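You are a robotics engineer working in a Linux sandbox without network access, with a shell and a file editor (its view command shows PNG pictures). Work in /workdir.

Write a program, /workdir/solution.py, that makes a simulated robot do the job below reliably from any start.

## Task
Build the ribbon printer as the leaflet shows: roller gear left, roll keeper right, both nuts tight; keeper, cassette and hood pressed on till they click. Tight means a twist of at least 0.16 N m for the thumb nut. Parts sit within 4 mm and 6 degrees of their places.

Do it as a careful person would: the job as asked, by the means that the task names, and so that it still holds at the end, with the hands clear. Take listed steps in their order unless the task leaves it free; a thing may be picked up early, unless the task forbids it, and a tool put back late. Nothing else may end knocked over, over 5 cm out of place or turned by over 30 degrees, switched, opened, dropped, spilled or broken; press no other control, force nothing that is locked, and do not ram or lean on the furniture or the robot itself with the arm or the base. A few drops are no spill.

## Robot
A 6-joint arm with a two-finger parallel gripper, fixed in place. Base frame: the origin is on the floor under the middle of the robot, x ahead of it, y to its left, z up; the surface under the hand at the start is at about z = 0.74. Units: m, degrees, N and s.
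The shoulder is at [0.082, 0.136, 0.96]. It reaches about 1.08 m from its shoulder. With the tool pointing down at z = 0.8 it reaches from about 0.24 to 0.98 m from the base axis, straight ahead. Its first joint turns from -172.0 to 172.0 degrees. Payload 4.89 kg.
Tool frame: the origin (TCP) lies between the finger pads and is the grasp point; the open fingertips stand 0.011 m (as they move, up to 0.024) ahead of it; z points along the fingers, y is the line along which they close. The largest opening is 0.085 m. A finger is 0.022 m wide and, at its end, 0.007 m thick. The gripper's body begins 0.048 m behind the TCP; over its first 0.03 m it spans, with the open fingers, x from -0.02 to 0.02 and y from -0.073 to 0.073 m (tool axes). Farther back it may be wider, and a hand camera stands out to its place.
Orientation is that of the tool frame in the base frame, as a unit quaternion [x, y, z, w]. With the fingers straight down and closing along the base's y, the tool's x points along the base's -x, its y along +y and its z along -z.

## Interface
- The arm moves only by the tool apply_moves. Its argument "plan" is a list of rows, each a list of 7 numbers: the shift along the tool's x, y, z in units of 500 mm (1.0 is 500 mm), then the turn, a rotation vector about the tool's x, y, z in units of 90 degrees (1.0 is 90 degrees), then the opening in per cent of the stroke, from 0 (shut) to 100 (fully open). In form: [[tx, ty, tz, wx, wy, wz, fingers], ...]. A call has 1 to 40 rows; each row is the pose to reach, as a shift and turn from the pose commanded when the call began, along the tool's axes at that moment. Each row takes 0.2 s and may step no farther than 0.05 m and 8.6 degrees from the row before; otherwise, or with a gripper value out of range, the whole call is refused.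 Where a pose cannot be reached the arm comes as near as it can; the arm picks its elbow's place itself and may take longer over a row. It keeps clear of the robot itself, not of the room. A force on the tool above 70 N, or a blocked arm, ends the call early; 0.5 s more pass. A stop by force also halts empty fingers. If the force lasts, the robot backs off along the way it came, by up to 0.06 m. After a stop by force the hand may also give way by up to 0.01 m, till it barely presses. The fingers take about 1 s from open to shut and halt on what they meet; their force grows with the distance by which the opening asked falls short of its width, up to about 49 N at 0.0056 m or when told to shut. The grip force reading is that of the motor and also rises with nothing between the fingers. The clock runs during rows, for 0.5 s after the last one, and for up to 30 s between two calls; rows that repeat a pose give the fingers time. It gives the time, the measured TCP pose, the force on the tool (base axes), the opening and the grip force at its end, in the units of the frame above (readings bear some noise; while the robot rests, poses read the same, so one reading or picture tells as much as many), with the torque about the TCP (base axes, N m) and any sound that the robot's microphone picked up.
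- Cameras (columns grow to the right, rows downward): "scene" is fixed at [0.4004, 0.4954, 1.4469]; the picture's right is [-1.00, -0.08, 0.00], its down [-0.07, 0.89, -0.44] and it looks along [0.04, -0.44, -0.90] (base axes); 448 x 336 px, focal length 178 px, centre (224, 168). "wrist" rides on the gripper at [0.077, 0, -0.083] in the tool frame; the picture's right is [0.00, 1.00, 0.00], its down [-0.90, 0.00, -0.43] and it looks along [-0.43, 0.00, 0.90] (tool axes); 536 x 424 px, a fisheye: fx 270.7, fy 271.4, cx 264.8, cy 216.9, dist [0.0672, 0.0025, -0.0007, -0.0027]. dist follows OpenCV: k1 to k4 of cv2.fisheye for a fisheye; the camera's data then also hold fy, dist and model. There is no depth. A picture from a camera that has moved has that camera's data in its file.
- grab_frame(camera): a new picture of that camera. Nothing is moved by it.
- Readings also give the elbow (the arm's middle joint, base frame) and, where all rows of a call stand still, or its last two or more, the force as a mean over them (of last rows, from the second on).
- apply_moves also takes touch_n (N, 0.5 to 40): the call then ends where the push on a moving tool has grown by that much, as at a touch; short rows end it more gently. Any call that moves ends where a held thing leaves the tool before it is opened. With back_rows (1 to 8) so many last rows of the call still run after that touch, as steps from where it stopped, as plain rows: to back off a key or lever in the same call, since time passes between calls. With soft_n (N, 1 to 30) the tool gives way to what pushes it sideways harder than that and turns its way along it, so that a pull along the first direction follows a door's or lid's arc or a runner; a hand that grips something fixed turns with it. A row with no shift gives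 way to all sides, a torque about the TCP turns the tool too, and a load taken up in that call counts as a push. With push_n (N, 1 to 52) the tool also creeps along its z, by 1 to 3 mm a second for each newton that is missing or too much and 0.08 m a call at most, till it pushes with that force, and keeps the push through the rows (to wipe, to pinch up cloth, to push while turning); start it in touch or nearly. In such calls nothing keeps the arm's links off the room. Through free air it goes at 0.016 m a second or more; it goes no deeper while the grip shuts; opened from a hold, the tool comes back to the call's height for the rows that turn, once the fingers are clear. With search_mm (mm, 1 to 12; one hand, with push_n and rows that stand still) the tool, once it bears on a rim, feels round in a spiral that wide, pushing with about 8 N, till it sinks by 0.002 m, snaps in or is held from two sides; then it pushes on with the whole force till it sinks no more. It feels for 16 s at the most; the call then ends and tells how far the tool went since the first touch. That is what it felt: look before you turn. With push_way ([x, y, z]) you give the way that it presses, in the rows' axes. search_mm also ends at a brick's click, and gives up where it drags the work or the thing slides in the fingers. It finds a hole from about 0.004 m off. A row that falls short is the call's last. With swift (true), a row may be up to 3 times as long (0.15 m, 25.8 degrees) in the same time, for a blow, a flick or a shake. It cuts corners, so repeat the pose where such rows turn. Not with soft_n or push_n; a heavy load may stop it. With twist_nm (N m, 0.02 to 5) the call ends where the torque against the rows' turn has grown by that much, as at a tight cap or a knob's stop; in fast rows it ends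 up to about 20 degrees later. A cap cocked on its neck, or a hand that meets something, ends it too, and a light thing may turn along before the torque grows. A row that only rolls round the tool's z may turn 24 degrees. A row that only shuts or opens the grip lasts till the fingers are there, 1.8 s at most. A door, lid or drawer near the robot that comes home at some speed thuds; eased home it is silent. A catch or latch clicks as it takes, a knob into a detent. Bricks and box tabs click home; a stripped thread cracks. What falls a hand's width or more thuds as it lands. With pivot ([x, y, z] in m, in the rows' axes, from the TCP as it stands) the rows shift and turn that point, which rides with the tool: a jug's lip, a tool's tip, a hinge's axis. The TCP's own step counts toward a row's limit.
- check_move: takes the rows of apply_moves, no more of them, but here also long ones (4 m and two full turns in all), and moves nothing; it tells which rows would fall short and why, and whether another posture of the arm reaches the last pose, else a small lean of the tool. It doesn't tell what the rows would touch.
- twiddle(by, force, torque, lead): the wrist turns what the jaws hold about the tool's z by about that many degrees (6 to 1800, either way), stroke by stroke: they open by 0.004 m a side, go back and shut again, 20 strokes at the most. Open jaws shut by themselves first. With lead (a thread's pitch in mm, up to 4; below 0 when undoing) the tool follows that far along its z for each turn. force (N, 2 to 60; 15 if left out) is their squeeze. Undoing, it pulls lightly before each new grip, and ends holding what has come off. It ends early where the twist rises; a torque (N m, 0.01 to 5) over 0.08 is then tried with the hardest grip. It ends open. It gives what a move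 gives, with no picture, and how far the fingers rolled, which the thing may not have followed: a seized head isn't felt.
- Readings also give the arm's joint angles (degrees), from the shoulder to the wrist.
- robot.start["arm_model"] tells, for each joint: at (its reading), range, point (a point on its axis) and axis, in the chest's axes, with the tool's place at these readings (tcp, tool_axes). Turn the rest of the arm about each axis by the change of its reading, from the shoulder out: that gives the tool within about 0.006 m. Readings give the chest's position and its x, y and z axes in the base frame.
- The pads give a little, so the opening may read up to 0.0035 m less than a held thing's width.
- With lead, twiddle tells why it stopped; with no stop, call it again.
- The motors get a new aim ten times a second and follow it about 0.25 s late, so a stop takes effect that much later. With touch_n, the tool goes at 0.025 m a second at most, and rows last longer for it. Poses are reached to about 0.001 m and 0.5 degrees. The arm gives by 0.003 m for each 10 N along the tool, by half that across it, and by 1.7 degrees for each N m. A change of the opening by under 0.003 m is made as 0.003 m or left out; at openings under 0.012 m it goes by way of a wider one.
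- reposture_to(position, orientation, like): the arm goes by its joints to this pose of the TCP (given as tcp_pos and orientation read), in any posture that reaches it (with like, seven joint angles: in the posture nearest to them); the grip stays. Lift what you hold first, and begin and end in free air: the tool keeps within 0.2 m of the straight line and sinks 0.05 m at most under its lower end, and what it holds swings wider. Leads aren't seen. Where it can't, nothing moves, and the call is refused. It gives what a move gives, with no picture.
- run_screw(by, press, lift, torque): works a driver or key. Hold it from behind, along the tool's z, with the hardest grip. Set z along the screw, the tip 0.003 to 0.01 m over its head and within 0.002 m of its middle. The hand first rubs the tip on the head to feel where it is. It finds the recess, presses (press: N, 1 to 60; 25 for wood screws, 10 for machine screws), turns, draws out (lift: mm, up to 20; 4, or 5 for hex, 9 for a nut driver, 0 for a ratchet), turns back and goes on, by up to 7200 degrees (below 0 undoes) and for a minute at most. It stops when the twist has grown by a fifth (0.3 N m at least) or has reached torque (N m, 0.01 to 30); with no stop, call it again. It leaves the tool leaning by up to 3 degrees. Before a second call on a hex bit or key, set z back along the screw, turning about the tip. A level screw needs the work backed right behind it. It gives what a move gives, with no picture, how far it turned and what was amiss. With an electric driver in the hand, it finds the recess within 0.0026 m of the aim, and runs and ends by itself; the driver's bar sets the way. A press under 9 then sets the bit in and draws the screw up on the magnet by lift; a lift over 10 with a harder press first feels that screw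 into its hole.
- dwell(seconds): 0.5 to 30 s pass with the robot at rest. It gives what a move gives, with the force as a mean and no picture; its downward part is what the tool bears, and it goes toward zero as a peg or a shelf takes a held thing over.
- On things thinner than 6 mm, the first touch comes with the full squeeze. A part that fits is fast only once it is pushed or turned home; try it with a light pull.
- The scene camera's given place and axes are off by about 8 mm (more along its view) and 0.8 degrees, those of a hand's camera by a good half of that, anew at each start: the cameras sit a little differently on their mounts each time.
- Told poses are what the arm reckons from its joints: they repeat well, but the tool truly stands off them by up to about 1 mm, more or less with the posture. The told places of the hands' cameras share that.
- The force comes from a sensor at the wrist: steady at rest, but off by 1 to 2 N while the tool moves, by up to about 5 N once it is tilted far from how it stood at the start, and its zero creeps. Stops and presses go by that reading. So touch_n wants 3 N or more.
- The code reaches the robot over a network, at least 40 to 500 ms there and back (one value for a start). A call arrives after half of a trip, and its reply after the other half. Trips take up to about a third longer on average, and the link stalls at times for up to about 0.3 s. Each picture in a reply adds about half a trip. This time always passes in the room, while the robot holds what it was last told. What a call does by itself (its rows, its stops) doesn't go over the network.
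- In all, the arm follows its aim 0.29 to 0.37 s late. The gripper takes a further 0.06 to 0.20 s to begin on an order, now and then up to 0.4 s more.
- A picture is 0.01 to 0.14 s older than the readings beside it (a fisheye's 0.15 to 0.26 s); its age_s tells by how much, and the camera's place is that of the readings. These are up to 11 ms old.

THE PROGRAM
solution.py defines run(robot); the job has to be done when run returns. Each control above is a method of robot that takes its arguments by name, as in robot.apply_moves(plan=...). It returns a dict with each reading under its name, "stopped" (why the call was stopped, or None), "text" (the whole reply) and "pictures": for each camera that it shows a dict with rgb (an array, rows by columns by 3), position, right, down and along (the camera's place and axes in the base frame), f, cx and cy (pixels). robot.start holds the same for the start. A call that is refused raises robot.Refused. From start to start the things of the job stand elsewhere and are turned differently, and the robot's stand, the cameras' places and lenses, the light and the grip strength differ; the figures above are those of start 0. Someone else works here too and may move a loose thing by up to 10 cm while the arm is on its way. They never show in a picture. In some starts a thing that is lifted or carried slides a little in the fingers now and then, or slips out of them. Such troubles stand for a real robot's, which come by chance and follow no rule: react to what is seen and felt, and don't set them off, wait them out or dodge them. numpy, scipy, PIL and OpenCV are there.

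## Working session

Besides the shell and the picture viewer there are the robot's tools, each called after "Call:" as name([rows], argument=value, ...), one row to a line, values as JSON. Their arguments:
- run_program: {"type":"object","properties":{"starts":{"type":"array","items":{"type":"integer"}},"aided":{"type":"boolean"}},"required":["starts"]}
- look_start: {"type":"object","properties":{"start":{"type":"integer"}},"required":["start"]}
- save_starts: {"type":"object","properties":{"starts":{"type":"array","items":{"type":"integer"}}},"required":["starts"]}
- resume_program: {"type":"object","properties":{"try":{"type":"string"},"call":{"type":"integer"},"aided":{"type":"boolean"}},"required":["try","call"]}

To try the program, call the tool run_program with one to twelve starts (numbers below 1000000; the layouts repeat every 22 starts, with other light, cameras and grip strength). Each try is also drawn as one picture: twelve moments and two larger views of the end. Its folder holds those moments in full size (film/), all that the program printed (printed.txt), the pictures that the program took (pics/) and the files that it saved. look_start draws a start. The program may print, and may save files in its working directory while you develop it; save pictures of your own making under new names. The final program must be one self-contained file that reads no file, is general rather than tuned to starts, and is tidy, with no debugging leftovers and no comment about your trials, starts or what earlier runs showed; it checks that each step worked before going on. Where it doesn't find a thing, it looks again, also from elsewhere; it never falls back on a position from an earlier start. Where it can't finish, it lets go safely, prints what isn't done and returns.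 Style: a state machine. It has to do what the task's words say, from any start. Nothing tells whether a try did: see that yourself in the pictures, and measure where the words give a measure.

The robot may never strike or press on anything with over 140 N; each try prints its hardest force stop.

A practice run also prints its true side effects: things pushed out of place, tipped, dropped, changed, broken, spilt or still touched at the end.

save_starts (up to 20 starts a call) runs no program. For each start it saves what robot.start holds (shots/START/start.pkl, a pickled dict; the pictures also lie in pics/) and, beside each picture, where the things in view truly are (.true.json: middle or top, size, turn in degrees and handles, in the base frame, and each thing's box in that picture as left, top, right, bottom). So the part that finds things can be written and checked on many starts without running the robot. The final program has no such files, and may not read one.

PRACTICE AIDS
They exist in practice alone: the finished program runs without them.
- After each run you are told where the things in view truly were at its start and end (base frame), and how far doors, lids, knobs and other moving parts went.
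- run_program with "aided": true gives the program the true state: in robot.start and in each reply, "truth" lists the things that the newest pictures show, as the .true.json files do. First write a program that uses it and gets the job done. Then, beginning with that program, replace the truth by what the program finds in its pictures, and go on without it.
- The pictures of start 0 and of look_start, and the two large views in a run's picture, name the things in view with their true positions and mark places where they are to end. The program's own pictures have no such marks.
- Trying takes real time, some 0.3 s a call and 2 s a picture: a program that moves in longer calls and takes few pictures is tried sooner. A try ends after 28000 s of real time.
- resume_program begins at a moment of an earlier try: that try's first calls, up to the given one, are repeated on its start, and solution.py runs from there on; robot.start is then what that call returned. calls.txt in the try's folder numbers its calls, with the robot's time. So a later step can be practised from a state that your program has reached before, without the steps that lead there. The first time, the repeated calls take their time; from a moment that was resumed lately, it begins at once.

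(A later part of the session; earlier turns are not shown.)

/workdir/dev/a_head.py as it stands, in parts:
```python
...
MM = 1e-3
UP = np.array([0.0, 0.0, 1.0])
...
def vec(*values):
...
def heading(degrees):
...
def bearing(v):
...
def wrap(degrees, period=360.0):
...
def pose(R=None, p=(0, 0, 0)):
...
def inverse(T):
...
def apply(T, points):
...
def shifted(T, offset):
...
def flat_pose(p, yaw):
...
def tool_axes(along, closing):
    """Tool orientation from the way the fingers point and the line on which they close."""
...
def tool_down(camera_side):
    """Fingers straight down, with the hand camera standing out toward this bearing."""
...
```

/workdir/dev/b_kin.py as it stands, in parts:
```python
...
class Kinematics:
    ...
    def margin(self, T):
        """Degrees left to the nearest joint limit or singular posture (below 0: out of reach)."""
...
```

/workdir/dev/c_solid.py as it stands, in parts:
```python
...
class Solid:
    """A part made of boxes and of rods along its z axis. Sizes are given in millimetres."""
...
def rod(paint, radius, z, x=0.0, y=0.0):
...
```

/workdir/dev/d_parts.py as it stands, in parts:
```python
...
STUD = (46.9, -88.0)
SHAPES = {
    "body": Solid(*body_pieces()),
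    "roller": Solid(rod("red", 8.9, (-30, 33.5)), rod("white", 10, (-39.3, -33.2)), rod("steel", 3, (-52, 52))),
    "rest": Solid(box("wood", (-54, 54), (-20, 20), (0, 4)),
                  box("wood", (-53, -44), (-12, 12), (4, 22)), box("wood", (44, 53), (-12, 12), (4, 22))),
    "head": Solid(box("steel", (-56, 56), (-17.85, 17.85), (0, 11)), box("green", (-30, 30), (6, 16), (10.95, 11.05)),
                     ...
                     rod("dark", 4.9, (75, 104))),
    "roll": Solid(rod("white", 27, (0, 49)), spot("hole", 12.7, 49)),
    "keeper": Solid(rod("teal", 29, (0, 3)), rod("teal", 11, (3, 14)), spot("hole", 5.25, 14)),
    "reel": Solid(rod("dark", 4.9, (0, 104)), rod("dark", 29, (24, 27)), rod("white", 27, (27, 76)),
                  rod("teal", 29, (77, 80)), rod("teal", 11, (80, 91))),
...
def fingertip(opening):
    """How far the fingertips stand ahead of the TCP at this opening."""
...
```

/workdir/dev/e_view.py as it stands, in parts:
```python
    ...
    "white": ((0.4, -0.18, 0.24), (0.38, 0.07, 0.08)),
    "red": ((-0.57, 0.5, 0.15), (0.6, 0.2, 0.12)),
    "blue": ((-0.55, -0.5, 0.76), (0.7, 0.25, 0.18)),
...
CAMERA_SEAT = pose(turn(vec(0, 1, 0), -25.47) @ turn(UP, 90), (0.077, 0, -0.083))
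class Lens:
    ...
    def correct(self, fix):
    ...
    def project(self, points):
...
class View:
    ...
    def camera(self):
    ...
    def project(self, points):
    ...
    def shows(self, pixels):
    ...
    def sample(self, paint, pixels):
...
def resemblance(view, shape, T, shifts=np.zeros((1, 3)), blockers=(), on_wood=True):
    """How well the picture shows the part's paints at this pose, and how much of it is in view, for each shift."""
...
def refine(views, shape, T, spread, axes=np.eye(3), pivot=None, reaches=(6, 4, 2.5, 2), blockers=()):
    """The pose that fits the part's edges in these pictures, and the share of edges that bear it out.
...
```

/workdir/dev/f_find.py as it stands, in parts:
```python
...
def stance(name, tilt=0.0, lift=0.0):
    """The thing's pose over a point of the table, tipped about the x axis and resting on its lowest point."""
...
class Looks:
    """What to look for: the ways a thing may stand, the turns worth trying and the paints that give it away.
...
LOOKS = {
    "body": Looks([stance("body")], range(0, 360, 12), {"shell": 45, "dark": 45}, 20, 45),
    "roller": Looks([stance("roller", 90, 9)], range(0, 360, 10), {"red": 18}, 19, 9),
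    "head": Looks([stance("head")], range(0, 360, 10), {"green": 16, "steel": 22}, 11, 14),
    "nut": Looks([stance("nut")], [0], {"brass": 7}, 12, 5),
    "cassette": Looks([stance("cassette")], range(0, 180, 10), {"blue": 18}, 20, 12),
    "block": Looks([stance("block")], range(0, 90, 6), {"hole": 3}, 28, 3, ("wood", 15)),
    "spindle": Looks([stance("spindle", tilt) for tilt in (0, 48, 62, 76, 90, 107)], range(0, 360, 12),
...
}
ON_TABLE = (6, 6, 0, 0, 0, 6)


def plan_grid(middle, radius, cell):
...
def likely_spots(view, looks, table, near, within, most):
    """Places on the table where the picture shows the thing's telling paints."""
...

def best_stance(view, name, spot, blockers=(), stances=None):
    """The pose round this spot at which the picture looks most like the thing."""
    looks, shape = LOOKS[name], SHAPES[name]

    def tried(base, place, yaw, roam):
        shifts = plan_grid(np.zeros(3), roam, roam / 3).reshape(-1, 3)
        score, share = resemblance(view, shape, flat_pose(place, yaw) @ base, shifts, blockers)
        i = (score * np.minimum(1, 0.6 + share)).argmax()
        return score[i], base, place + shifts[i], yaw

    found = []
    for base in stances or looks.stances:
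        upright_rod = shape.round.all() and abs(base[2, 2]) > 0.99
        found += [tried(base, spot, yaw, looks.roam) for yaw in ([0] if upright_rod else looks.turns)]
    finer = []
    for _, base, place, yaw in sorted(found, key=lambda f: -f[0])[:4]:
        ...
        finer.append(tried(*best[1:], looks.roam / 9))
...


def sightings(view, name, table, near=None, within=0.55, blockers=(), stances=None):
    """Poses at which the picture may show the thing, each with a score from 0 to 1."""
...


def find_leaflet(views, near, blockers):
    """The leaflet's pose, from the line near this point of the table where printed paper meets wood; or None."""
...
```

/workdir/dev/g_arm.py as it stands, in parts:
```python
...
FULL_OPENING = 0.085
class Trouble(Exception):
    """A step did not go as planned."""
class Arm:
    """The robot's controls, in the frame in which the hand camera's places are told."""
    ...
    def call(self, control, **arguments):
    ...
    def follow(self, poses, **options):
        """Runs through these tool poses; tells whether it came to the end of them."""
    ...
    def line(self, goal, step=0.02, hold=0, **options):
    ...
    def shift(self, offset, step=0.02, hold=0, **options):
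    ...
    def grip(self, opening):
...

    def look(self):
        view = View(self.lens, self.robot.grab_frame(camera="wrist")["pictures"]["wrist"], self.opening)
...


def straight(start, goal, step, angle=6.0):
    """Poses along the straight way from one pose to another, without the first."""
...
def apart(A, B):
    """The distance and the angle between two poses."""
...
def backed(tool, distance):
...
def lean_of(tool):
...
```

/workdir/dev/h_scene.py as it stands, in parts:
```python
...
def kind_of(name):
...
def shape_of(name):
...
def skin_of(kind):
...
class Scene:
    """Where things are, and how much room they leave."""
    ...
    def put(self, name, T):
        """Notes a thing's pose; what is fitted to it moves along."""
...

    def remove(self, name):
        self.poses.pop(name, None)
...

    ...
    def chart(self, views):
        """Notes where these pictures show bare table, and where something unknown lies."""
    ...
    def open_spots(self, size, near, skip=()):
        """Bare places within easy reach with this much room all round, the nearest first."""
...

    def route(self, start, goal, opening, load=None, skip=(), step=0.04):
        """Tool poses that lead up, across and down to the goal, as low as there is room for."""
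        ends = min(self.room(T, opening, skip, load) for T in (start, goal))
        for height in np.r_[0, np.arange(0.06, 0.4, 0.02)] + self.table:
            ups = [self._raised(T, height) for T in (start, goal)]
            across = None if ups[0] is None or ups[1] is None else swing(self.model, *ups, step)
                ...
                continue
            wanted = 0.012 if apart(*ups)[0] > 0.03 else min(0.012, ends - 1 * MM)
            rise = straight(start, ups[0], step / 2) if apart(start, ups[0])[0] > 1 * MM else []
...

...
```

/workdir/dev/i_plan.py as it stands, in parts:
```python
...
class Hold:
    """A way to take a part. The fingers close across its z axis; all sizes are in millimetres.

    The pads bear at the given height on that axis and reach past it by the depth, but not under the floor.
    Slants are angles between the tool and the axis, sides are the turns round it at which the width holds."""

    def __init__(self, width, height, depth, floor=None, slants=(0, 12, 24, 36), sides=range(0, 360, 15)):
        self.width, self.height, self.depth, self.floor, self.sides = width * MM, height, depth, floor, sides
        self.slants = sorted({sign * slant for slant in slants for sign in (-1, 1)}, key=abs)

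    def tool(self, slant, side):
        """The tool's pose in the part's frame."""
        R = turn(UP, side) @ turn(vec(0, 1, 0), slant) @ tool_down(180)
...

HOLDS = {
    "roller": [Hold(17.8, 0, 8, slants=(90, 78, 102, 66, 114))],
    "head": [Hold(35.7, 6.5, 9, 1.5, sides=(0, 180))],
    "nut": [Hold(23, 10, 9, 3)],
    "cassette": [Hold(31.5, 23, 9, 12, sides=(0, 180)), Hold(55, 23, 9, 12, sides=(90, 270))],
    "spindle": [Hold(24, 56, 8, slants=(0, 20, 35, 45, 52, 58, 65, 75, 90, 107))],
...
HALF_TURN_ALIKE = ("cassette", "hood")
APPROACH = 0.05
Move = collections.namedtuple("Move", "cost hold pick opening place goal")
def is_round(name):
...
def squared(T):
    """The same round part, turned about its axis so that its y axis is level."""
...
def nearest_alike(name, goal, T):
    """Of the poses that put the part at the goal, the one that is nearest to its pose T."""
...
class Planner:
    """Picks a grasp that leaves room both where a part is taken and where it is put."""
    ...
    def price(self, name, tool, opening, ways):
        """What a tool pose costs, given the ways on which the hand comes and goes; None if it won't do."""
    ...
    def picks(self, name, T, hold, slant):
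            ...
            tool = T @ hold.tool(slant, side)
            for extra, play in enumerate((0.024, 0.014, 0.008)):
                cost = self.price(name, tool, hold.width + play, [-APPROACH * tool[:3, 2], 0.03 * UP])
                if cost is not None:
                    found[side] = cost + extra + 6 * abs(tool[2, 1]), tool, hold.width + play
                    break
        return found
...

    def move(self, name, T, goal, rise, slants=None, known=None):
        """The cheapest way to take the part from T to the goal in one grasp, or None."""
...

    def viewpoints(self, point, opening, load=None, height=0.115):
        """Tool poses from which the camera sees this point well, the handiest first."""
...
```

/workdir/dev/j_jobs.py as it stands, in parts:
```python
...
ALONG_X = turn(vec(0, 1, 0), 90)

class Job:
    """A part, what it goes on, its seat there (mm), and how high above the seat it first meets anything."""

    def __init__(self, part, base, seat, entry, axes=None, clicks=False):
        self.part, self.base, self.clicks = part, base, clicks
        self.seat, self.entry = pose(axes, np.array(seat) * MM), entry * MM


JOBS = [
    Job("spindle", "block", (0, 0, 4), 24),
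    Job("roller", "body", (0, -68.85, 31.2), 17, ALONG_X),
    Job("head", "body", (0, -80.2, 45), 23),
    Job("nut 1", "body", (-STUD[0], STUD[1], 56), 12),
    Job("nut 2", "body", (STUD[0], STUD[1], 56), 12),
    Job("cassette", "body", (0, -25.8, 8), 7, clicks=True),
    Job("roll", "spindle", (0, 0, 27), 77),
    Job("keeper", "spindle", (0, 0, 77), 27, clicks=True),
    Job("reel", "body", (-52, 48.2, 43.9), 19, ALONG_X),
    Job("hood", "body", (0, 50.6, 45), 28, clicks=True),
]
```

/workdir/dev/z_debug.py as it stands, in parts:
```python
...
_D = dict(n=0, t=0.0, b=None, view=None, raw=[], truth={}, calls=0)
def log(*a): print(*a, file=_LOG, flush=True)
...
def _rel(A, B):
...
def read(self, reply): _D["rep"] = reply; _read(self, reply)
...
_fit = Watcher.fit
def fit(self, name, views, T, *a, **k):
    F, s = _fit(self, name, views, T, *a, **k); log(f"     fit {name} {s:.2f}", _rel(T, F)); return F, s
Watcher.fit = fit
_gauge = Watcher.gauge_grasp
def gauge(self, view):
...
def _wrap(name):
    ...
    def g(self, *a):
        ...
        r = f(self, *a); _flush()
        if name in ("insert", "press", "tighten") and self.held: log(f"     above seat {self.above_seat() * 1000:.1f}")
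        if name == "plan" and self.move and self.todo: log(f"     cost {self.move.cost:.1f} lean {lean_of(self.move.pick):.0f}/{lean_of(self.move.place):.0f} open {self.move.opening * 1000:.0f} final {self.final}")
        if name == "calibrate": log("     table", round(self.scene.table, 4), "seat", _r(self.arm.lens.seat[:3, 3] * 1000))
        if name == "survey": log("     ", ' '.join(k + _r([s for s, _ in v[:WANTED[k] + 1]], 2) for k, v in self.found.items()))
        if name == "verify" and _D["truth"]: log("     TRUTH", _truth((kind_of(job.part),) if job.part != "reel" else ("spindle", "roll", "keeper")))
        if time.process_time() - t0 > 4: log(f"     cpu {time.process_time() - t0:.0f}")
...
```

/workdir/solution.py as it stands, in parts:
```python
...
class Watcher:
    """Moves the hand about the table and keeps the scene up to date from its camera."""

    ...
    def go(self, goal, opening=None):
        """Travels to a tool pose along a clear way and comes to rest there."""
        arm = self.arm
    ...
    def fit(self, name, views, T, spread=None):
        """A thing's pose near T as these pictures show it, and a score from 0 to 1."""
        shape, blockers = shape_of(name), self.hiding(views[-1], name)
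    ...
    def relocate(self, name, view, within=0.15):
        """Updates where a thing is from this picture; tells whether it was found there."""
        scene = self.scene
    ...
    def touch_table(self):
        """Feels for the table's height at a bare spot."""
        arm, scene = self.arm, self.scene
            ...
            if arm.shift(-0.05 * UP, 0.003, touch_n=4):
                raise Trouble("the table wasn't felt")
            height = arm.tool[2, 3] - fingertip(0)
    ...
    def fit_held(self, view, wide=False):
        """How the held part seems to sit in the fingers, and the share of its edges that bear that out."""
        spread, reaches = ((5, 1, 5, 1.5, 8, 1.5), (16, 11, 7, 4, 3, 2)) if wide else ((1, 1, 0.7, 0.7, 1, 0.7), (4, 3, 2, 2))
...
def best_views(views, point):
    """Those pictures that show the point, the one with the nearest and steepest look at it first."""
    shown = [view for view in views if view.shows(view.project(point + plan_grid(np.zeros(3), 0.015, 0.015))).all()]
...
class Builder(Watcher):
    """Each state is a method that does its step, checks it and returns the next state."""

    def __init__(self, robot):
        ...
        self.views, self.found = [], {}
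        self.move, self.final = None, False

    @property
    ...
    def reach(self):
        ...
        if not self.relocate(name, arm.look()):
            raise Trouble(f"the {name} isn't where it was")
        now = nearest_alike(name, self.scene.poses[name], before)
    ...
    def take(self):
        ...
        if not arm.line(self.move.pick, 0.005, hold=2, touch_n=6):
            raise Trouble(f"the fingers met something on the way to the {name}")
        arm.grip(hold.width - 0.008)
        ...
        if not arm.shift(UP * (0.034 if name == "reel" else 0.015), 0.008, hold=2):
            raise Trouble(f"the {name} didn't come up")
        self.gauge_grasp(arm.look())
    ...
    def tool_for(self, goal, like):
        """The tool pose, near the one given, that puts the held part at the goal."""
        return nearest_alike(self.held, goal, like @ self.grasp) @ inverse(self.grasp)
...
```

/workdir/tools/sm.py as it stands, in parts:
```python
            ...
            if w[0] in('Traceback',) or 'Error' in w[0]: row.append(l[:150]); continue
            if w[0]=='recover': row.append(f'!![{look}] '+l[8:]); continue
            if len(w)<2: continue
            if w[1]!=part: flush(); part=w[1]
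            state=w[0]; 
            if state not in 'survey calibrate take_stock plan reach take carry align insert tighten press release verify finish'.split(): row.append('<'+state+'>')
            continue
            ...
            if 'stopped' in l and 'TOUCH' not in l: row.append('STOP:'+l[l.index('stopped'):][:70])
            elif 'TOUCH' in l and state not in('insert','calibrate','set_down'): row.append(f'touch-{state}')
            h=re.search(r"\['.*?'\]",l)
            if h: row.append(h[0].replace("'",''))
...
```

```bash
cd /workdir; python - <<'EOF'
p='dev/e_view.py'; s=open(p).read()
s=s.replace('''    "red": (''','''    "paper": ((0.15, -0.18, 0.25), (0.75, 0.07, 0.09)),
    "red": (''')
open(p,'w').write(s)
p='dev/d_parts.py'; s=open(p).read()
s=s.replace('''Solid(rod("white", 27, (0, 49)), spot("hole", 12.7, 49))''','''Solid(rod("paper", 27, (0, 49.6)), spot("hole", 12.7, 49.6))''').replace('rod("white", 27, (27, 76))','rod("paper", 27, (27, 76.6))')
open(p,'w').write(s)

p='dev/f_find.py'; s=open(p).read()
s=s.replace('Looks([stance("roller", 90, 9)]','Looks([stance("roller", 90, 9), stance("roller", 90)]')
a=s.index("def sightings("); b=s.index("def find_leaflet(")
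s=s[:a]+'''def sightings(view, name, table, near, within, blockers, hints=()):
    """Poses near this point at which the picture may show the thing, each with a score from 0 to 1."""
    shape, found = SHAPES[name], []
    spread = (6, 6, 3, 6, 6, 6) if name == "spindle" else (6, 6, 0, 0, 0, 6)
    for spot in [*hints, *likely_spots(view, LOOKS[name], table, near, within, 6)]:
        score, T = best_stance(view, name, spot, blockers)
        if score < 0.45:
            continue
        # Wood on wood shows its turn by its edges alone.
        guesses = [flat_pose(T[:3, 3], yaw) for yaw in range(0, 90, 7)] if name == "block" else [T]
        T, support = max((refine([view], shape, T, spread, blockers=blockers) for T in guesses), key=lambda f: f[1])
        score, share = resemblance(view, shape, T, blockers=blockers)
        if share[0] > 0.4:
            found.append((score[0] * support, T))
    return found


'''+s[b:]
s=s.replace('ON_TABLE = (6, 6, 0, 0, 0, 6)\n','')
s=s.replace('Looks([stance("block")], range(0, 90, 6),','Looks([stance("block")], (0, 30, 60),')
s=s.replace("def best_stance(view, name, spot, blockers=(), stances=None):","def best_stance(view, name, spot, blockers):").replace("for base in stances or looks.stances:","for base in looks.stances:")
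open(p,'w').write(s)

p='dev/h_scene.py'; s=open(p).read()
s=s.replace('''    def remove(self, name):''','''    def move(self, name, T):
        """Notes a thing's pose; what it is fitted to moves along too."""
        root = name
        while root in self.bases:
            root = self.bases[root]
        self.put(root, T @ inverse(self.poses[name]) @ self.poses[root])

    def remove(self, name):''')
s=s.replace('''    def route(self, start, goal, opening, load=None, skip=(), step=0.04):
        """Tool poses that lead up, across and down to the goal, as low as there is room for."""
        ends = min(self.room(T, opening, skip, load) for T in (start, goal))
        for height in np.r_[0, np.arange(0.06, 0.4, 0.02)] + self.table:
''','''    def route(self, start, goal, opening, load=None, skip=()):
        """Tool poses that lead up, across and down to the goal; a load is carried as low as there is room for."""
        ends = min(self.room(T, opening, skip, load) for T in (start, goal))
        step, lowest = (0.04, 0.14 * (apart(start, goal)[0] > 0.06)) if load is None else (0.03, 0)
        for height in np.arange(lowest, 0.4, 0.02) + self.table:
''')
s=s.replace("wanted = 0.012 if apart(*ups)[0] > 0.03 else min(0.012, ends - 1 * MM)","wanted = 0.014 if apart(*ups)[0] > 0.03 else min(0.012, ends - 1 * MM)")
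open(p,'w').write(s)

p='dev/j_jobs.py'; s=open(p).read()
a=s.index("class Job:")
s=s[:a]+'''class Job:
    """A part, what it goes on and its seat there; all sizes are in millimetres.

    Entry is the height above the seat at which the part first meets anything, and up to the slack it counts as in.
    A push fit has the opening and the height on the part at which fingertips can press it home."""

    def __init__(self, part, base, seat, entry, slack, axes=None, push_fit=None, guide=None):
        self.part, self.base, self.guide = part, base, guide or base
        self.seat, self.entry, self.slack = pose(axes, np.array(seat) * MM), entry * MM, slack * MM
        self.push_fit = push_fit and np.array(push_fit) * MM


JOBS = [
    Job("spindle", "block", (0, 0, 4), 24, 2.5),
    Job("roller", "body", (0, -68.85, 31.2), 17, 2.5, ALONG_X),
    Job("head", "body", (0, -80.2, 45), 23, 2),
    Job("nut 1", "body", (-STUD[0], STUD[1], 56), 12, 7),
    Job("nut 2", "body", (STUD[0], STUD[1], 56), 12, 7),
    Job("cassette", "body", (0, -25.8, 8), 7, 4.2, push_fit=(8, 32)),
    Job("roll", "spindle", (0, 0, 27), 77, 3.5),
    Job("keeper", "spindle", (0, 0, 77), 27, 5, push_fit=(28, 3), guide="roll"),
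    Job("reel", "body", (-52, 48.2, 43.9), 19, 3, ALONG_X),
    Job("hood", "body", (0, 50.6, 45), 28, 13, push_fit=(22, 35)),
]
'''
open(p,'w').write(s)

p='dev/i_plan.py'; s=open(p).read()
s=s.replace('''    Slants are angles between the tool and the axis, sides are the turns round it at which the width holds."""

    def __init__(self, width, height, depth, floor=None, slants=(0, 12, 24, 36), sides=range(0, 360, 15)):
        self.width, self.height, self.depth, self.floor, self.sides = width * MM, height, depth, floor, sides
''','''    Slants are angles between the tool and the axis, sides are the turns round it at which the width holds.
    A skew hold takes a far part askew, at whatever width, only to bring it nearer."""

    def __init__(self, width, height, depth, floor=None, slants=(0, 12, 24, 36), sides=range(0, 360, 15), skew=False):
        self.width, self.height, self.depth, self.floor, self.sides = width * MM, height, depth, floor, sides
        self.skew = skew
        self.openings = [FULL_OPENING] if skew else [self.width + play for play in (0.024, 0.014, 0.008)]
''')
s=s.replace('''    "head": [Hold(35.7, 6.5, 9, 1.5, sides=(0, 180))],''','''    "head": [Hold(35.7, 6.5, 9, 1.5, (0, 12, 24, 36, 46), (0, 180)),
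             Hold(40, 6.5, 9, 1.5, (38, 46), [a + b for a in (0, 180) for b in (-42, -28, -14, 14, 28, 42)], True)],''')
s=s.replace('''    "cassette": [Hold(31.5, 23, 9, 12, sides=(0, 180)), Hold(55, 23, 9, 12, sides=(90, 270))],''','''    "cassette": [Hold(31.5, 23, 9, 12, sides=(0, 180)), Hold(55, 23, 9, 12, sides=(90, 270)),
                 Hold(40, 21, 7, 5, (38, 46), [a + b for a in (0, 180) for b in (-42, -28, -14, 0, 14, 28, 42)], True)],''')
s=s.replace('''            for extra, play in enumerate((0.024, 0.014, 0.008)):
                cost = self.price(name, tool, hold.width + play, [-APPROACH * tool[:3, 2], 0.03 * UP])
                if cost is not None:
                    found[side] = cost + extra + 6 * abs(tool[2, 1]), tool, hold.width + play
                    break''','''            askew = abs(wrap(side, 180)) / 7 * hold.skew
            for extra, opening in enumerate(hold.openings):
                cost = self.price(name, tool, opening, [-APPROACH * tool[:3, 2], 0.03 * UP])
                if cost is not None:
                    found[side] = cost + extra + askew + 6 * abs(tool[2, 1]), tool, opening
                    break''')
a=s.index("    def move(self, name"); b=s.index("    def viewpoints(")
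s=s[:a]+'''    def move(self, name, T, goal, rise, known=None):
        """The cheapest way to take the part from T to the goal in one grasp, or None.

        On the way to a stopover, the picks that are known already are given, and a skew hold will do."""
        holds = [hold for hold in HOLDS[kind_of(name)] if known is not None or not hold.skew]
        best, known = None, {} if known is None else known
        if is_round(name):
            T, goal = squared(T), squared(goal)
        for number, hold in enumerate(holds):
            for slant in hold.slants:
                least = min(lean_of(goal @ hold.tool(slant, side)) for side in hold.sides) / 12 + number
                if best is not None and least + 0.5 > best.cost:
                    continue
                if (number, slant) not in known:
                    known[number, slant] = self.picks(name, T, hold, slant)
                picks = known[number, slant]
                places = self.places(name, goal, rise, hold, slant) if picks else {}
                for (a, pick), (b, place) in itertools.product(picks.items(), places.items()):
                    if is_round(name) or a == b or (kind_of(name) in HALF_TURN_ALIKE and abs(a - b) == 180):
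                        cost = pick[0] + place[0] + number
                        if best is None or cost < best.cost:
                            best = Move(cost, hold, pick[1], pick[2], place[1], goal)
        return best

    def resting_places(self, name, near):
        """Poses on the bare table at which the part could wait, spot by spot."""
        kind = kind_of(name)
        rests = stance(kind, {"spindle": 107, "roller": 90, "reel": 90}.get(kind, 0))
        yaws = [0] if is_round(name) and rests[2, 2] > 0.99 else range(0, 360, 30)
        return [[flat_pose(spot, yaw) @ rests for yaw in yaws]
                for spot in self.scene.open_spots(SHAPES[kind].radius + 0.02, near, (name,))[:8]]

    def stopover(self, name, T, goal, rise):
        """A move to a bare spot from which the part can then be taken to the goal, or None."""
        known = {}
        for poses in self.resting_places(name, T[:3, 3]):
            moves = [self.move(name, T, there, 0.03, known) for there in poses]
            for first in sorted(filter(None, moves), key=lambda move: move.cost):
                if self.move(name, first.goal, goal, rise) is not None:
                    return first
        return None

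'''+s[b:]
open(p,'w').write(s)
EOF
cat > dev/k_watch.py <<'EOF'


# ---------------------------------------------------------------- keeping track of things

THINGS = ("body", "roller", "head", "nut 1", "nut 2", "cassette", "spindle", "roll", "keeper", "hood", "block")
CERTAIN, SURE, LIKELY = 0.6, 0.45, 0.3


class Watcher:
    """Moves the hand about the table and keeps the scene up to date from its camera."""

    def __init__(self, robot):
        self.arm = Arm(robot)
        self.scene = Scene(self.arm.model, 0.74)
        self.planner = Planner(self.scene)
        self.held = self.grasp = self.first_grasp = self.illusion = None
        self.last_seen = {}

    # Getting about

    @property
    def load(self):
        return None if self.held is None else apply(self.grasp, skin_of(kind_of(self.held)))

    def go(self, goal, opening=None):
        """Travels to a tool pose along a clear way and comes to rest there."""
        arm = self.arm
        path = self.scene.route(arm.tool, goal, max(arm.opening, opening or 0), self.load)
        if path is None:
            raise Trouble("there is no clear way for the hand")
        arm.asked = arm.asked if opening is None else opening
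        if not arm.follow(path + [goal] * 3):
            raise Trouble(f"the arm was stopped on its way ({arm.stopped})")

    def look_at(self, point, skip=0, height=0.115):
        """A picture of this point from above; skipping the handiest viewpoints gives another side."""
        opening = 0.07 if self.held is None else None
        choices = self.planner.viewpoints(point, opening or self.arm.opening, self.load, height)
        if not choices:
            raise Trouble("there is no place to look from")
        self.go(choices[skip % len(choices)][1], opening)
        return self.arm.look()

    def touch_table(self):
        """Feels for the table's height at a bare spot."""
        arm, scene = self.arm, self.scene
        for spot in scene.open_spots(0.035, scene.middle("body")):
            tool = pose(tool_down(bearing(spot - arm.model.base) + 180), spot + UP * (fingertip(0) + 0.025))
            if scene.room(shifted(tool, -0.02 * UP), 0.03) < 0.004:
                continue
            self.go(tool, 0.0)
            arm.look()
            touched = not arm.shift(-0.04 * UP, 0.003, touch_n=4)
            height = arm.tool[2, 3] - fingertip(0)
            arm.shift(0.04 * UP)
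            if touched and abs(height - scene.table) < 0.012:
                return height
        raise Trouble("the table wasn't felt")

    # Things on the table

    def hiding(self, view, name):
        """All that may hide the named thing in this picture."""
        carried = [] if self.held in (name, None) else [(shape_of(self.held), view.tool @ self.grasp)]
        return self.scene.blockers(name) + carried

    def fit(self, name, views, T, spread=None):
        """A thing's pose near T as these pictures show it, and a score from 0 to 1."""
        shape, blockers = shape_of(name), self.hiding(views[-1], name)
        propped = name == "spindle" and T[2, 2] < 0.98
        free = spread or ((5, 5, 3, 4, 4, 5) if propped else (5, 5, 0.7, 0, 0, 4))
        F, support = refine(views, shape, T, free, blockers=blockers)
        likes = np.array([resemblance(view, shape, F, blockers=blockers, on_wood=False) for view in views])[..., 0]
        if spread is None and not propped:
            F[2, 3] = T[2, 3]
        return F, support * np.average(likes[:, 0], weights=likes[:, 1] + 1e-6)

    def sightings(self, name, view, near, within):
        """Where the picture may show this thing, and not its twin, the likeliest first."""
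        scene = self.scene
        twins = [scene.middle(other) for other in scene.poses if other != name and kind_of(other) == kind_of(name)]
        hints = []
        if name == "block" and "spindle" in scene.poses and scene.poses["spindle"][2, 2] > 0.98:
            hints = [vec(*scene.middle("spindle")[:2], scene.table)]
        found = sightings(view, kind_of(name), scene.table, near, within, self.hiding(view, name), hints)
        return sorted([(score, T) for score, T in found
                       if all(np.linalg.norm(apply(T, shape_of(name).centre) - twin) > 0.018 for twin in twins)],
                      key=lambda f: -f[0])

    def relocate(self, name, view, within=0.15):
        """Updates where a thing is from this picture; tells whether it was found there."""
        scene = self.scene
        T, score = self.fit(name, [view], scene.poses[name])
        confirmed = score > SURE or (score > LIKELY and apart(T, scene.poses[name])[0] < 2.5 * MM)
        if not confirmed and within and name not in scene.bases:
            score, T = max([(score, T)] + self.sightings(name, view, scene.middle(name), within)[:1], key=lambda f: f[0])
            confirmed = score > 0.85 * SURE
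        if confirmed:
            scene.move(name, T)
        return confirmed

    def glance(self, view, name):
        """Notes any other loose thing that this picture shows to have been moved."""
        scene = self.scene
        for other in [other for other in THINGS if other in scene.poses and other not in (name, *scene.bases)]:
            if not best_views([view], scene.middle(other)) or np.linalg.norm(view.eye - scene.middle(other)) > 0.35:
                continue
            if self.fit(other, [view], scene.poses[other])[1] < 0.15:
                for score, T in self.sightings(other, view, scene.middle(other), 0.12)[:1]:
                    if score > SURE:
                        scene.move(other, T)

    def examine(self, name, point):
        """Looks closely at a place, from two sides unless one leaves no doubt; notes the thing if it is there."""
        views, found = [], []
        for skip in (0, 3):
            views.append(self.look_at(point, skip))
            found += self.sightings(name, views[-1], point, 0.07)[:2]
            if name != "spindle" and found and found[0][0] > CERTAIN:
                break
        T, score = max((self.fit(name, views, T) for _, T in found), key=lambda f: f[1], default=(None, 0))
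        if score > 0.85 * SURE:
            self.scene.put(name, T)
        return score > 0.85 * SURE

    def sweep(self, names, radius):
        """Pans over the table until it has shown these things; notes them and gives the pictures and the scores."""
        scene, base = self.scene, self.arm.model.base * (1, 1, 0)
        views, scores = [], dict.fromkeys(names, 0.0)
        first = bearing(self.arm.tool[:3, 3] - base)

        def look(angle):
            self.go(pose(tool_down(angle + 180), base + heading(angle) * radius + UP * (scene.table + 0.33)), FULL_OPENING)
            views.append(self.arm.look())
            for name in sorted((name for name in names if scores[name] < CERTAIN), key=scores.get):
                for score, T in self.sightings(name, views[-1], views[-1].eye, 0.55)[:1]:
                    if score > max(scores[name], LIKELY):
                        scores[name] = score
                        scene.put(name, T)
            return views[-1]

        def table_ahead(view, angle):
            pixels = view.project(base + UP * scene.table + np.outer(np.arange(0.45, 1.0, 0.02), heading(angle)))
            return ((view.sample("wood", pixels[None])[0] > 0.4) & view.shows(pixels)).sum()

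        middle = look(first)
        for way in sorted((1, -1), key=lambda w: -table_ahead(middle, first + 25 * w)):
            view = middle
            for angle in first + way * 22 * np.arange(1, 6):
                body_ahead = "body" in names and "body" in scene.poses \
                    and way * wrap(bearing(scene.middle("body") - base) - angle) > -24
                if abs(angle) > 140 or table_ahead(view, angle - way * 8) < 3 \
                        or (min(scores.values()) > SURE and not body_ahead):
                    break
                view = look(angle)
        return views, scores

    def forget(self, name):
        """Takes a thing out of the scene, because it isn't where it was."""
        if name in self.scene.poses:
            self.last_seen[name] = self.scene.middle(name), self.scene.poses[name]
        self.scene.poses.pop(name, None)

    def search(self, name):
        """Finds a thing again: first round its last place, then all over the table."""
        scene = self.scene
        self.forget(name)
        if name in self.last_seen:
            place = vec(*self.last_seen[name][0][:2], scene.table)
            for skip in (0, 3):
                for score, T in self.sightings(name, self.look_at(place, skip, 0.22), place, 0.3)[:2]:
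                    if score > 0.7 * LIKELY and self.examine(name, apply(T, shape_of(name).centre)):
                        return
        for radius in (0.6, 0.8, 0.45):
            self.sweep([name], radius)
            if name in scene.poses:
                point = scene.middle(name)
                scene.poses.pop(name)
                if self.examine(name, point):
                    return
        raise Trouble(f"the {name} wasn't found")

    # The thing in the hand

    def fit_held(self, view, wide=False):
        """How the held part seems to sit in the fingers, and the share of its edges that bear that out."""
        spread = (5, 1, 5, 1.5, 8, 1.5) if wide else (1, 1, 0.7, 0.7, 1, 0.7)
        T, support = refine([view], shape_of(self.held), view.tool @ self.first_grasp, spread, view.tool[:3, :3],
                            apply(view.tool, (0, 0, 0.015)), (16, 11, 7, 4, 3, 2) if wide else (4, 3, 2, 2))
        return inverse(view.tool) @ T, support

    def note_grasp(self, name, view):
        """Takes a thing out of the scene and into the hand, and learns how far its picture misleads there."""
        self.held = name
        self.grasp = self.first_grasp = inverse(view.tool) @ self.scene.poses[name]
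        self.illusion = inverse(self.fit_held(view)[0]) @ self.grasp
        self.scene.remove(name)

    def gauge_grasp(self, view):
        """Measures how the held part sits in the fingers; tells whether it still shows there."""
        near, far = self.fit_held(view), self.fit_held(view, wide=True)
        if far[1] > near[1] + 0.06:
            self.first_grasp = far[0] @ self.illusion
            near = self.fit_held(view)
        self.grasp = near[0] @ self.illusion
        return near[1] > 0.35


def best_views(views, point):
    """Those pictures that show the point, the one with the nearest and steepest look at it first."""
    shown = [view for view in views if view.shows(view.project(point + plan_grid(np.zeros(3), 0.015, 0.015))).all()]
    return sorted(shown, key=lambda view: np.linalg.norm((view.eye - point) * (2, 2, 1)))
EOF
cat > dev/l_build.py <<'EOF'


# ---------------------------------------------------------------- the state machine

HOVER = 0.007
NUT_TWIST = 0.24
MOST_MISHAPS = 8


class Builder(Watcher):
    """Each state is a method that does its step, checks it and returns the next state."""

    def __init__(self, robot):
        super().__init__(robot)
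        self.todo = list(JOBS)
        self.views, self.doubtful = [], []
        self.move, self.final = None, False
        self.stage, self.mishaps, self.jams = self.survey, 0, 0

    def run(self):
        state = self.survey
        while state is not None:
            try:
                state = state()
            except Trouble as trouble:
                print(f"Mishap: {trouble}.")
                self.mishaps += 1
                state = self.recover if self.mishaps <= MOST_MISHAPS and self.todo else self.give_up

    @property
    def job(self):
        return self.todo[0]

    @property
    def seat(self):
        return self.scene.poses[self.job.base] @ self.job.seat

    @property
    def above_seat(self):
        return (self.arm.tool @ self.grasp)[2, 3] - self.seat[2, 3]

    def tool_for(self, goal, like):
        """The tool pose, near the one given, that puts the held part at the goal."""
        return nearest_alike(self.held, goal, like @ self.grasp) @ inverse(self.grasp)

    def note_leaflet(self):
        leaflet = find_leaflet(self.views, self.scene.poses["body"][:3, 3], self.scene.blockers())
        if leaflet is not None:
            self.scene.put("leaflet", leaflet)

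    def note_rest(self):
        roller = self.scene.poses["roller"]
        if 0.015 < roller[2, 3] - self.scene.table < 0.024:
            self.scene.put("rest", flat_pose(vec(*roller[:2, 3], self.scene.table), bearing(roller[:3, 2])))

    def let_go(self, way=0.035):
        arm = self.arm
        self.scene.put(self.held, arm.tool @ self.grasp)
        self.held = None
        arm.grip(self.move.opening if self.move.hold.skew else self.move.hold.width + 0.008)
        if way:
            arm.line(backed(arm.tool, way), 0.012, hold=2)

    # Getting to know the table

    def survey(self):
        scene = self.scene
        self.views, scores = self.sweep(THINGS, (0.6, 0.75, 0.48)[self.mishaps % 3])
        if scores["body"] < 0.85 * SURE:
            raise Trouble("the printer body wasn't seen")
        self.doubtful = [name for name in THINGS if scores[name] < SURE and name != "body"]
        self.note_leaflet()
        scene.chart(self.views)
        return self.calibrate

    def calibrate(self):
        arm, scene = self.arm, self.scene
        middle = scene.middle("body")
        views = best_views(self.views, middle)[:2]
        choices = dict(self.planner.viewpoints(middle, FULL_OPENING, height=0.11))
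        for sides in ((45, 90, 135), (180,), (315, 270, 225)):
            for side in [side for side in sides if side in choices][:1]:
                self.go(choices[side], FULL_OPENING)
                views.append(arm.look())
                self.views.append(views[-1])
        body = calibrate(arm.lens, views, SHAPES["body"], scene.poses["body"])
        if self.fit("body", views, body)[1] < SURE:
            raise Trouble("the pictures of the printer body don't agree")
        scene.put("body", body)
        for name in [name for name in THINGS if name in scene.poses and name != "body"]:
            if not any(self.relocate(name, view, 0.03) for view in best_views(self.views, scene.middle(name))[:3]):
                self.doubtful.append(name)
        self.note_leaflet()
        scene.chart(self.views)
        self.stage = self.feel_table
        return self.feel_table

    def feel_table(self):
        arm, scene = self.arm, self.scene
        rise = self.touch_table() - scene.table
        scene.table += rise
        scene.poses = {name: shifted(T, rise * UP) for name, T in scene.poses.items()}
        arm.lens.correct(inverse(CAMERA_SEAT) @ shifted(arm.lens.seat, -rise * UP))
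        self.stage = self.take_stock
        return self.take_stock

    def take_stock(self):
        scene = self.scene
        for name in sorted({"spindle", *self.doubtful}, key=THINGS.index):
            if name not in scene.poses or not self.examine(name, scene.middle(name)):
                self.search(name)
        self.note_rest()
        if np.linalg.norm((scene.middle("spindle") - scene.middle("block"))[:2]) < 0.004:
            scene.put("spindle", shifted(scene.poses["spindle"], UP * (self.seat - scene.poses["spindle"])[2, 3]))
            scene.bases["spindle"] = "block"
            self.todo.pop(0)
        self.stage, self.mishaps = self.plan, 0
        return self.plan

    # Fetching a part

    def plan(self):
        if not self.todo:
            return self.finish
        job, scene = self.job, self.scene
        for name in (job.base, job.part):
            if name not in scene.poses:
                self.search(name)
        T = scene.poses[job.part]
        self.move = self.planner.move(job.part, T, self.seat, job.entry + HOVER)
        self.final = self.move is not None
        if not self.final:
            self.move = self.planner.stopover(job.part, T, self.seat, job.entry + HOVER)
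        if self.move is None:
            self.forget(job.part)
            raise Trouble(f"there is no room to take the {job.part}")
        return self.reach

    def reach(self):
        arm, scene, name = self.arm, self.scene, self.job.part
        before = scene.poses[name]
        self.go(backed(self.move.pick, APPROACH), self.move.opening)
        view = arm.look()
        self.glance(view, name)
        if not self.relocate(name, view):
            self.forget(name)
            raise Trouble(f"the {name} isn't where it was")
        if name == "roller":
            self.note_rest()
        now = nearest_alike(name, scene.poses[name], before)
        scene.put(name, now)
        self.move = self.move._replace(pick=now @ inverse(before) @ self.move.pick)
        distance, angle = apart(before, now)
        if distance > 0.005 or angle > 6 or scene.room(self.move.pick, self.move.opening, (name,)) < 0:
            return self.plan
        return self.take

    def take(self):
        arm, name, hold = self.arm, self.job.part, self.move.hold
        arm.line(backed(self.move.pick, 0.035), hold=1)
        if not arm.line(self.move.pick, 0.005, hold=2, touch_n=6):
            raise Trouble(f"the fingers met something on the way to the {name}")
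        arm.grip(hold.width - (0.018 if hold.skew else 0.008))
        if not (arm.opening > hold.width - 0.014 if hold.skew else -0.005 < arm.opening - hold.width < 0.003):
            raise Trouble(f"the fingers didn't close squarely on the {name}")
        view = arm.look()
        self.relocate(name, view, 0.03 * hold.skew)
        self.note_grasp(name, view)
        self.width = arm.opening
        if not arm.shift(UP * (0.034 if name == "reel" else 0.015), 0.008, hold=2):
            raise Trouble(f"the {name} didn't come up")
        self.gauge_grasp(arm.look())
        self.jams = 0
        return self.carry

    def carry(self):
        if self.final:
            self.go(self.tool_for(shifted(self.seat, (self.job.entry + HOVER) * UP), self.move.place))
            return self.align
        self.go(self.tool_for(shifted(self.move.goal, 0.015 * UP), self.move.place))
        return self.set_down

    def set_down(self):
        arm = self.arm
        self.gauge_grasp(arm.look())
        goal = self.tool_for(self.move.goal, arm.tool)
        arm.line(shifted(goal, 0.008 * UP))
        arm.line(shifted(goal, -0.006 * UP), 0.003, touch_n=4)
        self.let_go()
        return self.plan

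    def put_aside(self):
        """Chooses a bare spot at which the held part can be put down as it sits in the fingers now."""
        arm, scene = self.arm, self.scene
        for there in itertools.chain(*self.planner.resting_places(self.held, arm.tool[:3, 3])):
            tool = self.tool_for(there, arm.tool)
            if arm.model.margin(tool) > 5 and scene.room(tool, arm.opening + 0.008) > 0:
                self.move, self.final = self.move._replace(place=tool, goal=there), False
                return self.carry
        raise Trouble(f"there is no place to put the {self.held} down")

    # Fitting it

    def align(self):
        arm, job = self.arm, self.job
        for _ in range(3):
            view = arm.look()
            if not self.gauge_grasp(view):
                raise Trouble(f"the {job.part} doesn't show well in the fingers")
            if not self.relocate(job.guide, view) and not self.relocate(job.guide, self.look_at(self.seat[:3, 3], 0, 0.16)):
                raise Trouble(f"the {job.guide} isn't where it was")
            if self.scene.room(self.tool_for(self.seat, arm.tool), arm.opening + 0.004) < -0.5 * MM:
                return self.put_aside
            goal = self.tool_for(shifted(self.seat, (job.entry + HOVER) * UP), view.tool)
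            distance, angle = apart(goal, arm.tool)
            if np.linalg.norm((goal - arm.tool)[:2, 3]) < 0.6 * MM and distance < 2 * MM and angle < 0.5:
                break
            if distance > 0.01:
                self.go(goal)
            else:
                arm.line(goal, 0.01, hold=3)
        return self.insert

    def insert(self):
        arm, job = self.arm, self.job
        arm.heard.clear()
        above, below = (self.tool_for(shifted(self.seat, rise * UP), arm.tool) for rise in (job.entry + HOVER, -2 * MM))
        arm.follow([above] + straight(above, below, 0.003), touch_n=5)
        for _ in range(2):
            if self.above_seat > job.slack and arm.opening > self.width - 0.003:
                arm.follow([arm.tool] * 4, push_n=10, search_mm=3, push_way=arm.downward)
                arm.shift(-(self.above_seat + 2 * MM) * UP, 0.003, touch_n=5)
        if self.above_seat > job.slack or arm.opening < self.width - 0.003:
            self.jams += 1
            raise Trouble(f"the {job.part} didn't go in")
        if job.push_fit is not None:
            return self.press
        return self.tighten if kind_of(job.part) == "nut" else self.release

    def tighten(self):
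        arm = self.arm
        on_stud = shifted(self.seat, self.above_seat * UP)
        self.let_go(0)
        upright = self.move.hold.tool(0, 0)
        arm.line(pose(tool_axes(-UP, arm.tool[:3, 1]), apply(on_stud, upright[:3, 3])), 0.005, hold=2)
        for _ in range(5):
            arm.call("twiddle", by=1080, force=15, torque=NUT_TWIST, lead=1.0)
            if "rose to the torque" in (arm.stopped or ""):
                arm.line(backed(arm.tool, 0.035), 0.012, hold=2)
                return self.verify
        raise Trouble(f"{self.job.part} didn't come tight")

    def press(self):
        self.arm.push_home(48)
        return self.release

    def release(self):
        self.let_go()
        return self.verify if self.job.push_fit is None or self.arm.clicked else self.press_on

    def press_on(self):
        """Presses a push fit with the fingertips, when the grip alone didn't bring it home."""
        arm, (opening, height) = self.arm, self.job.push_fit
        tool = pose(tool_axes(-UP, arm.tool[:3, 1]), self.seat[:3, 3] + UP * (height + fingertip(opening)))
        arm.asked = opening
        arm.line(shifted(tool, 0.03 * UP), hold=3)
        arm.line(shifted(tool, -0.003 * UP), 0.003, touch_n=6)
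        arm.push_home(52)
        arm.shift(0.035 * UP, hold=2)
        if not arm.clicked:
            raise Trouble(f"the {self.job.part} didn't click")
        return self.verify

    def verify(self):
        job, scene = self.job, self.scene
        for skip in (None, 0, 3):
            view = self.arm.look() if skip is None else self.look_at(self.seat[:3, 3], skip)
            self.relocate(job.base, view, 0)
            seat = nearest_alike(job.part, self.seat, scene.poses[job.part])
            T, score = self.fit(job.part, [view], seat, (1.5, 1.5, 1.5, 1, 1, 1))
            if score > 0.8 * LIKELY and apart(T, seat)[0] < 3.5 * MM:
                break
        else:
            if job.push_fit is None:
                self.forget(job.part)
                raise Trouble(f"the {job.part} isn't in its seat")
        scene.put(job.part, shifted(seat, (T - seat)[:3, 3] * (1, 1, 0)) if job.base != "body" else seat)
        scene.bases[job.part] = job.base
        if job.part == "keeper":
            scene.put("reel", scene.poses["spindle"])
            for name in ("spindle", "roll", "keeper"):
                scene.remove(name)
            scene.bases["reel"] = "block"
        self.todo.pop(0)
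        self.mishaps = 0
        return self.plan

    # Mishaps and the end

    def recover(self):
        """Frees the hand, sees whether it still holds its part, and takes the step up again."""
        arm, scene = self.arm, self.scene
        if self.held is not None:
            arm.dwell()
            if arm.opening < self.width - 0.004:
                self.last_seen[self.held] = apply(arm.tool @ self.grasp, shape_of(self.held).centre), arm.tool @ self.grasp
                self.held = None
        if self.held is None:
            if self.move is not None and arm.opening < self.move.opening - 0.004:
                arm.grip(min(self.move.opening, arm.opening + 0.01))
            if arm.tool[2, 3] < scene.table + 0.16:
                arm.line(backed(arm.tool, 0.04), 0.012, hold=2)
            return self.stage
        room = self.job.entry + HOVER - self.above_seat if self.final else 0.0
        if np.linalg.norm((arm.tool @ self.grasp - self.seat)[:2, 3]) < 0.02 and room > 0:
            arm.shift(room * UP, 0.006, hold=2)
        self.gauge_grasp(arm.look())
        return self.put_aside if self.jams >= 2 or self.mishaps % 3 == 0 else self.carry

    def give_up(self):
        arm = self.arm
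        try:
            if self.held is not None:
                self.put_aside()
                self.carry()
                self.set_down()
        except Trouble:
            if self.held is not None:
                arm.shift(-0.3 * UP, 0.005, touch_n=5)
                self.let_go()
        arm.shift(0.05 * UP)
        print("Not done:", ", ".join(f"{job.part} on {job.base}" for job in self.todo) or "the last look")
        return None

    def finish(self):
        self.look_at(self.scene.middle("body"), height=0.16)
        print("The printer is built.")
        return None


def run(robot):
    Builder(robot).run()
EOF
python - <<'EOF'
p='/workdir/dev/g_arm.py'; s=open(p).read()
s=s.replace('''    def look(self):''','''    def dwell(self):
        self.follow([self.tool] * 3)

    @property
    def downward(self):
        return (self.tool[:3, :3].T @ -UP).tolist()

    @property
    def clicked(self):
        return any("snap" in sound or "click" in sound for sound in self.heard)

    def push_home(self, force):
        """Presses straight down with this force for a moment, and eases off."""
        self.follow([self.tool] * 10, push_n=force, push_way=self.downward)
        self.follow([self.tool] * 5, push_n=2, push_way=self.downward)

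    def look(self):''')
open(p,'w').write(s)
p='/workdir/dev/l_build.py'; s=open(p).read()
s=s.replace("self.move, self.final = None, False\n","self.move, self.final, self.width = None, False, 0.0\n")
open(p,'w').write(s)
p='/workdir/dev/z_debug.py'; s=open(p).read()
s=s.replace("self.above_seat() *","self.above_seat *").replace('if name == "calibrate": log("     table"','if name == "feel_table": log("     table"')
a=s.index('        if name == "survey"'); b=s.index('        if name == "verify"')
s=s[:a]+s[b:]
s=s.replace('''_gauge = Watcher''','''_sweep = Watcher.sweep
def sweep(self, names, radius):
    v, sc = _sweep(self, names, radius); log("     NOTE sweep", len(v), *[f"{k}={x:.2f}" for k, x in sc.items() if x < 0.5]); return v, sc
Watcher.sweep = sweep
_search = Watcher.search
def search(self, name): log("     NOTE search", name, _D["n"]); _search(self, name); log("     NOTE found", _D["n"])
Watcher.search = search
_glance = Watcher.glance
def glance(self, view, name):
    P = dict(self.scene.poses); _D["quiet"] = True; _glance(self, view, name); _D["quiet"] = False
    for k in P:
        if apart(P[k], self.scene.poses[k])[0] > 0.001: log("     NOTE glance", k, _D["n"], _rel(P[k], self.scene.poses[k]))
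Watcher.glance = glance
_ti = Trouble.__init__
def ti(self, m): _ti(self, m); log("     NOTE !!", _D["n"], m)
Trouble.__init__ = ti
_gauge = Watcher''')
s=s.replace('''F, s = _fit(self, name, views, T, *a, **k); log(f"     fit {name} {s:.2f}", _rel(T, F)); return F, s''','''F, s = _fit(self, name, views, T, *a, **k)
    if not _D.get("quiet"): log(f"     fit {name} {s:.2f}", _rel(T, F))
    return F, s''')
open(p,'w').write(s)
p='/workdir/tools/sm.py'; s=open(p).read()
s=s.replace("            if w[0]=='recover': row.append(f'!![{look}] '+l[8:]); continue\n","").replace("'survey calibrate take_stock plan","'survey calibrate feel_table take_stock plan").replace("state not in('insert','calibrate','set_down')","state not in('insert','feel_table','set_down')")
s=s.replace("            h=re.search(","            if 'search_mm' in l: row.append('SPIRAL')\n            h=re.search(")
open(p,'w').write(s)
EOF
echo "survey calibrate feel_table take_stock plan reach take carry set_down put_aside align insert tighten press press_on release verify recover give_up finish" > dev/states.txt; tools/build.sh
```

```text
(no output)
```

Call:
run_program(starts=[2,18], aided=true)

```text
start 2: the program ran to its end; ended at 640 s after 184 calls; force stops 0; side effects: none; picture: runs/016_start2/film.png
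truly, at the start (base frame, m): printer body middle [0.508, 0.478, 0.774], turned 9.0 degrees; roll spindle middle [0.549, 0.667, 0.792], turned 107.0 degrees; blank label roll middle [0.2, 0.67, 0.764], turned -54.0 degrees; platen roller middle [0.32, 0.489, 0.759], turned -29.0 degrees; print head middle [0.843, 0.664, 0.745], turned -61.0 degrees; roll keeper middle [0.2, 0.509, 0.747], turned 90.0 degrees; ribbon cassette middle [0.648, 0.332, 0.756], turned -100.0 degrees; roll hood middle [0.676, 0.628, 0.764], turned -78.0 degrees; thumb nut middle [0.722, 0.396, 0.747], turned 55.0 degrees; thumb nut middle [0.852, 0.527, 0.747], turned -91.0 degrees; roller rest middle [0.32, 0.489, 0.751], turned -29.0 degrees; spindle block middle [0.37, 0.66, 0.754], turned 0.0 degrees
truly, at the end (base frame, m): 
Mishap: the fingers didn't close squarely on the head.
Mishap: the arm was stopped on its way (stopped in row 24: the held thing left the tool; the commanded pose is now the measured one).
Mishap: there is no place to put the nut 2 down.
Mishap: there is no place to put the nut 2 down.
Mishap: there is no place to put the nut 2 down.
Mishap: there is no place to put the nut 2 down.
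Mishap: there is no place to put the nut 2 down.
Mishap: there is no place to put the nut 2 down.
Mishap: there is no place to put the nut 2 down.
Mishap: there is no place to put the nut 2 down.
Not done: nut 2 on body, cassette on body, roll on spindle, keeper on spindle, reel on body, hood on body

start 18: the program ran to its end; ended at 872 s after 213 calls; force stops 0; side effects: none; picture: runs/016_start18/film.png
truly, at the start (base frame, m): printer body middle [0.65, 0.254, 0.774], turned -157.0 degrees; roll spindle middle [0.447, 0.489, 0.796], turned 9.0 degrees; blank label roll middle [0.338, 0.606, 0.764], turned 157.0 degrees; platen roller middle [0.452, 0.3, 0.759], turned 20.0 degrees; print head middle [0.579, 0.464, 0.745], turned 135.0 degrees; roll keeper middle [0.31, 0.426, 0.747], turned -92.0 degrees; ribbon cassette middle [0.927, 0.427, 0.756], turned 36.0 degrees; roll hood middle [0.8, 0.488, 0.764], turned -155.0 degrees; thumb nut middle [0.827, 0.336, 0.747], turned 56.0 degrees; spindle block middle [0.447, 0.489, 0.754], turned 9.0 degrees; roller rest middle [0.452, 0.3, 0.751], turned 20.0 degrees; leaflet middle [0.634, 0.719, 0.873], turned -1.0 degrees
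truly, at the end (base frame, m): printer body middle [0.65, 0.255, 0.774], turned -157.0 degrees; roll spindle middle [0.67, 0.211, 0.784], turned -67.0 degrees; blank label roll middle [0.669, 0.211, 0.783], turned 113.0 degrees; platen roller middle [0.624, 0.318, 0.771], turned -157.0 degrees; print head middle [0.619, 0.328, 0.79], turned -157.0 degrees; roll keeper middle [0.64, 0.198, 0.784], turned -67.0 degrees; ribbon cassette middle [0.64, 0.278, 0.764], turned -157.0 degrees; roll hood middle [0.67, 0.208, 0.81], turned -157.0 degrees; thumb nut middle [0.659, 0.354, 0.803], turned 45.0 degrees; thumb nut middle [0.573, 0.317, 0.803], turned -156.0 degrees; roller rest middle [0.452, 0.301, 0.751], turned 19.0 degrees; spindle block middle [0.447, 0.489, 0.754], turned 9.0 degrees
Mishap: the fingers didn't close squarely on the keeper.
The printer is built.
```

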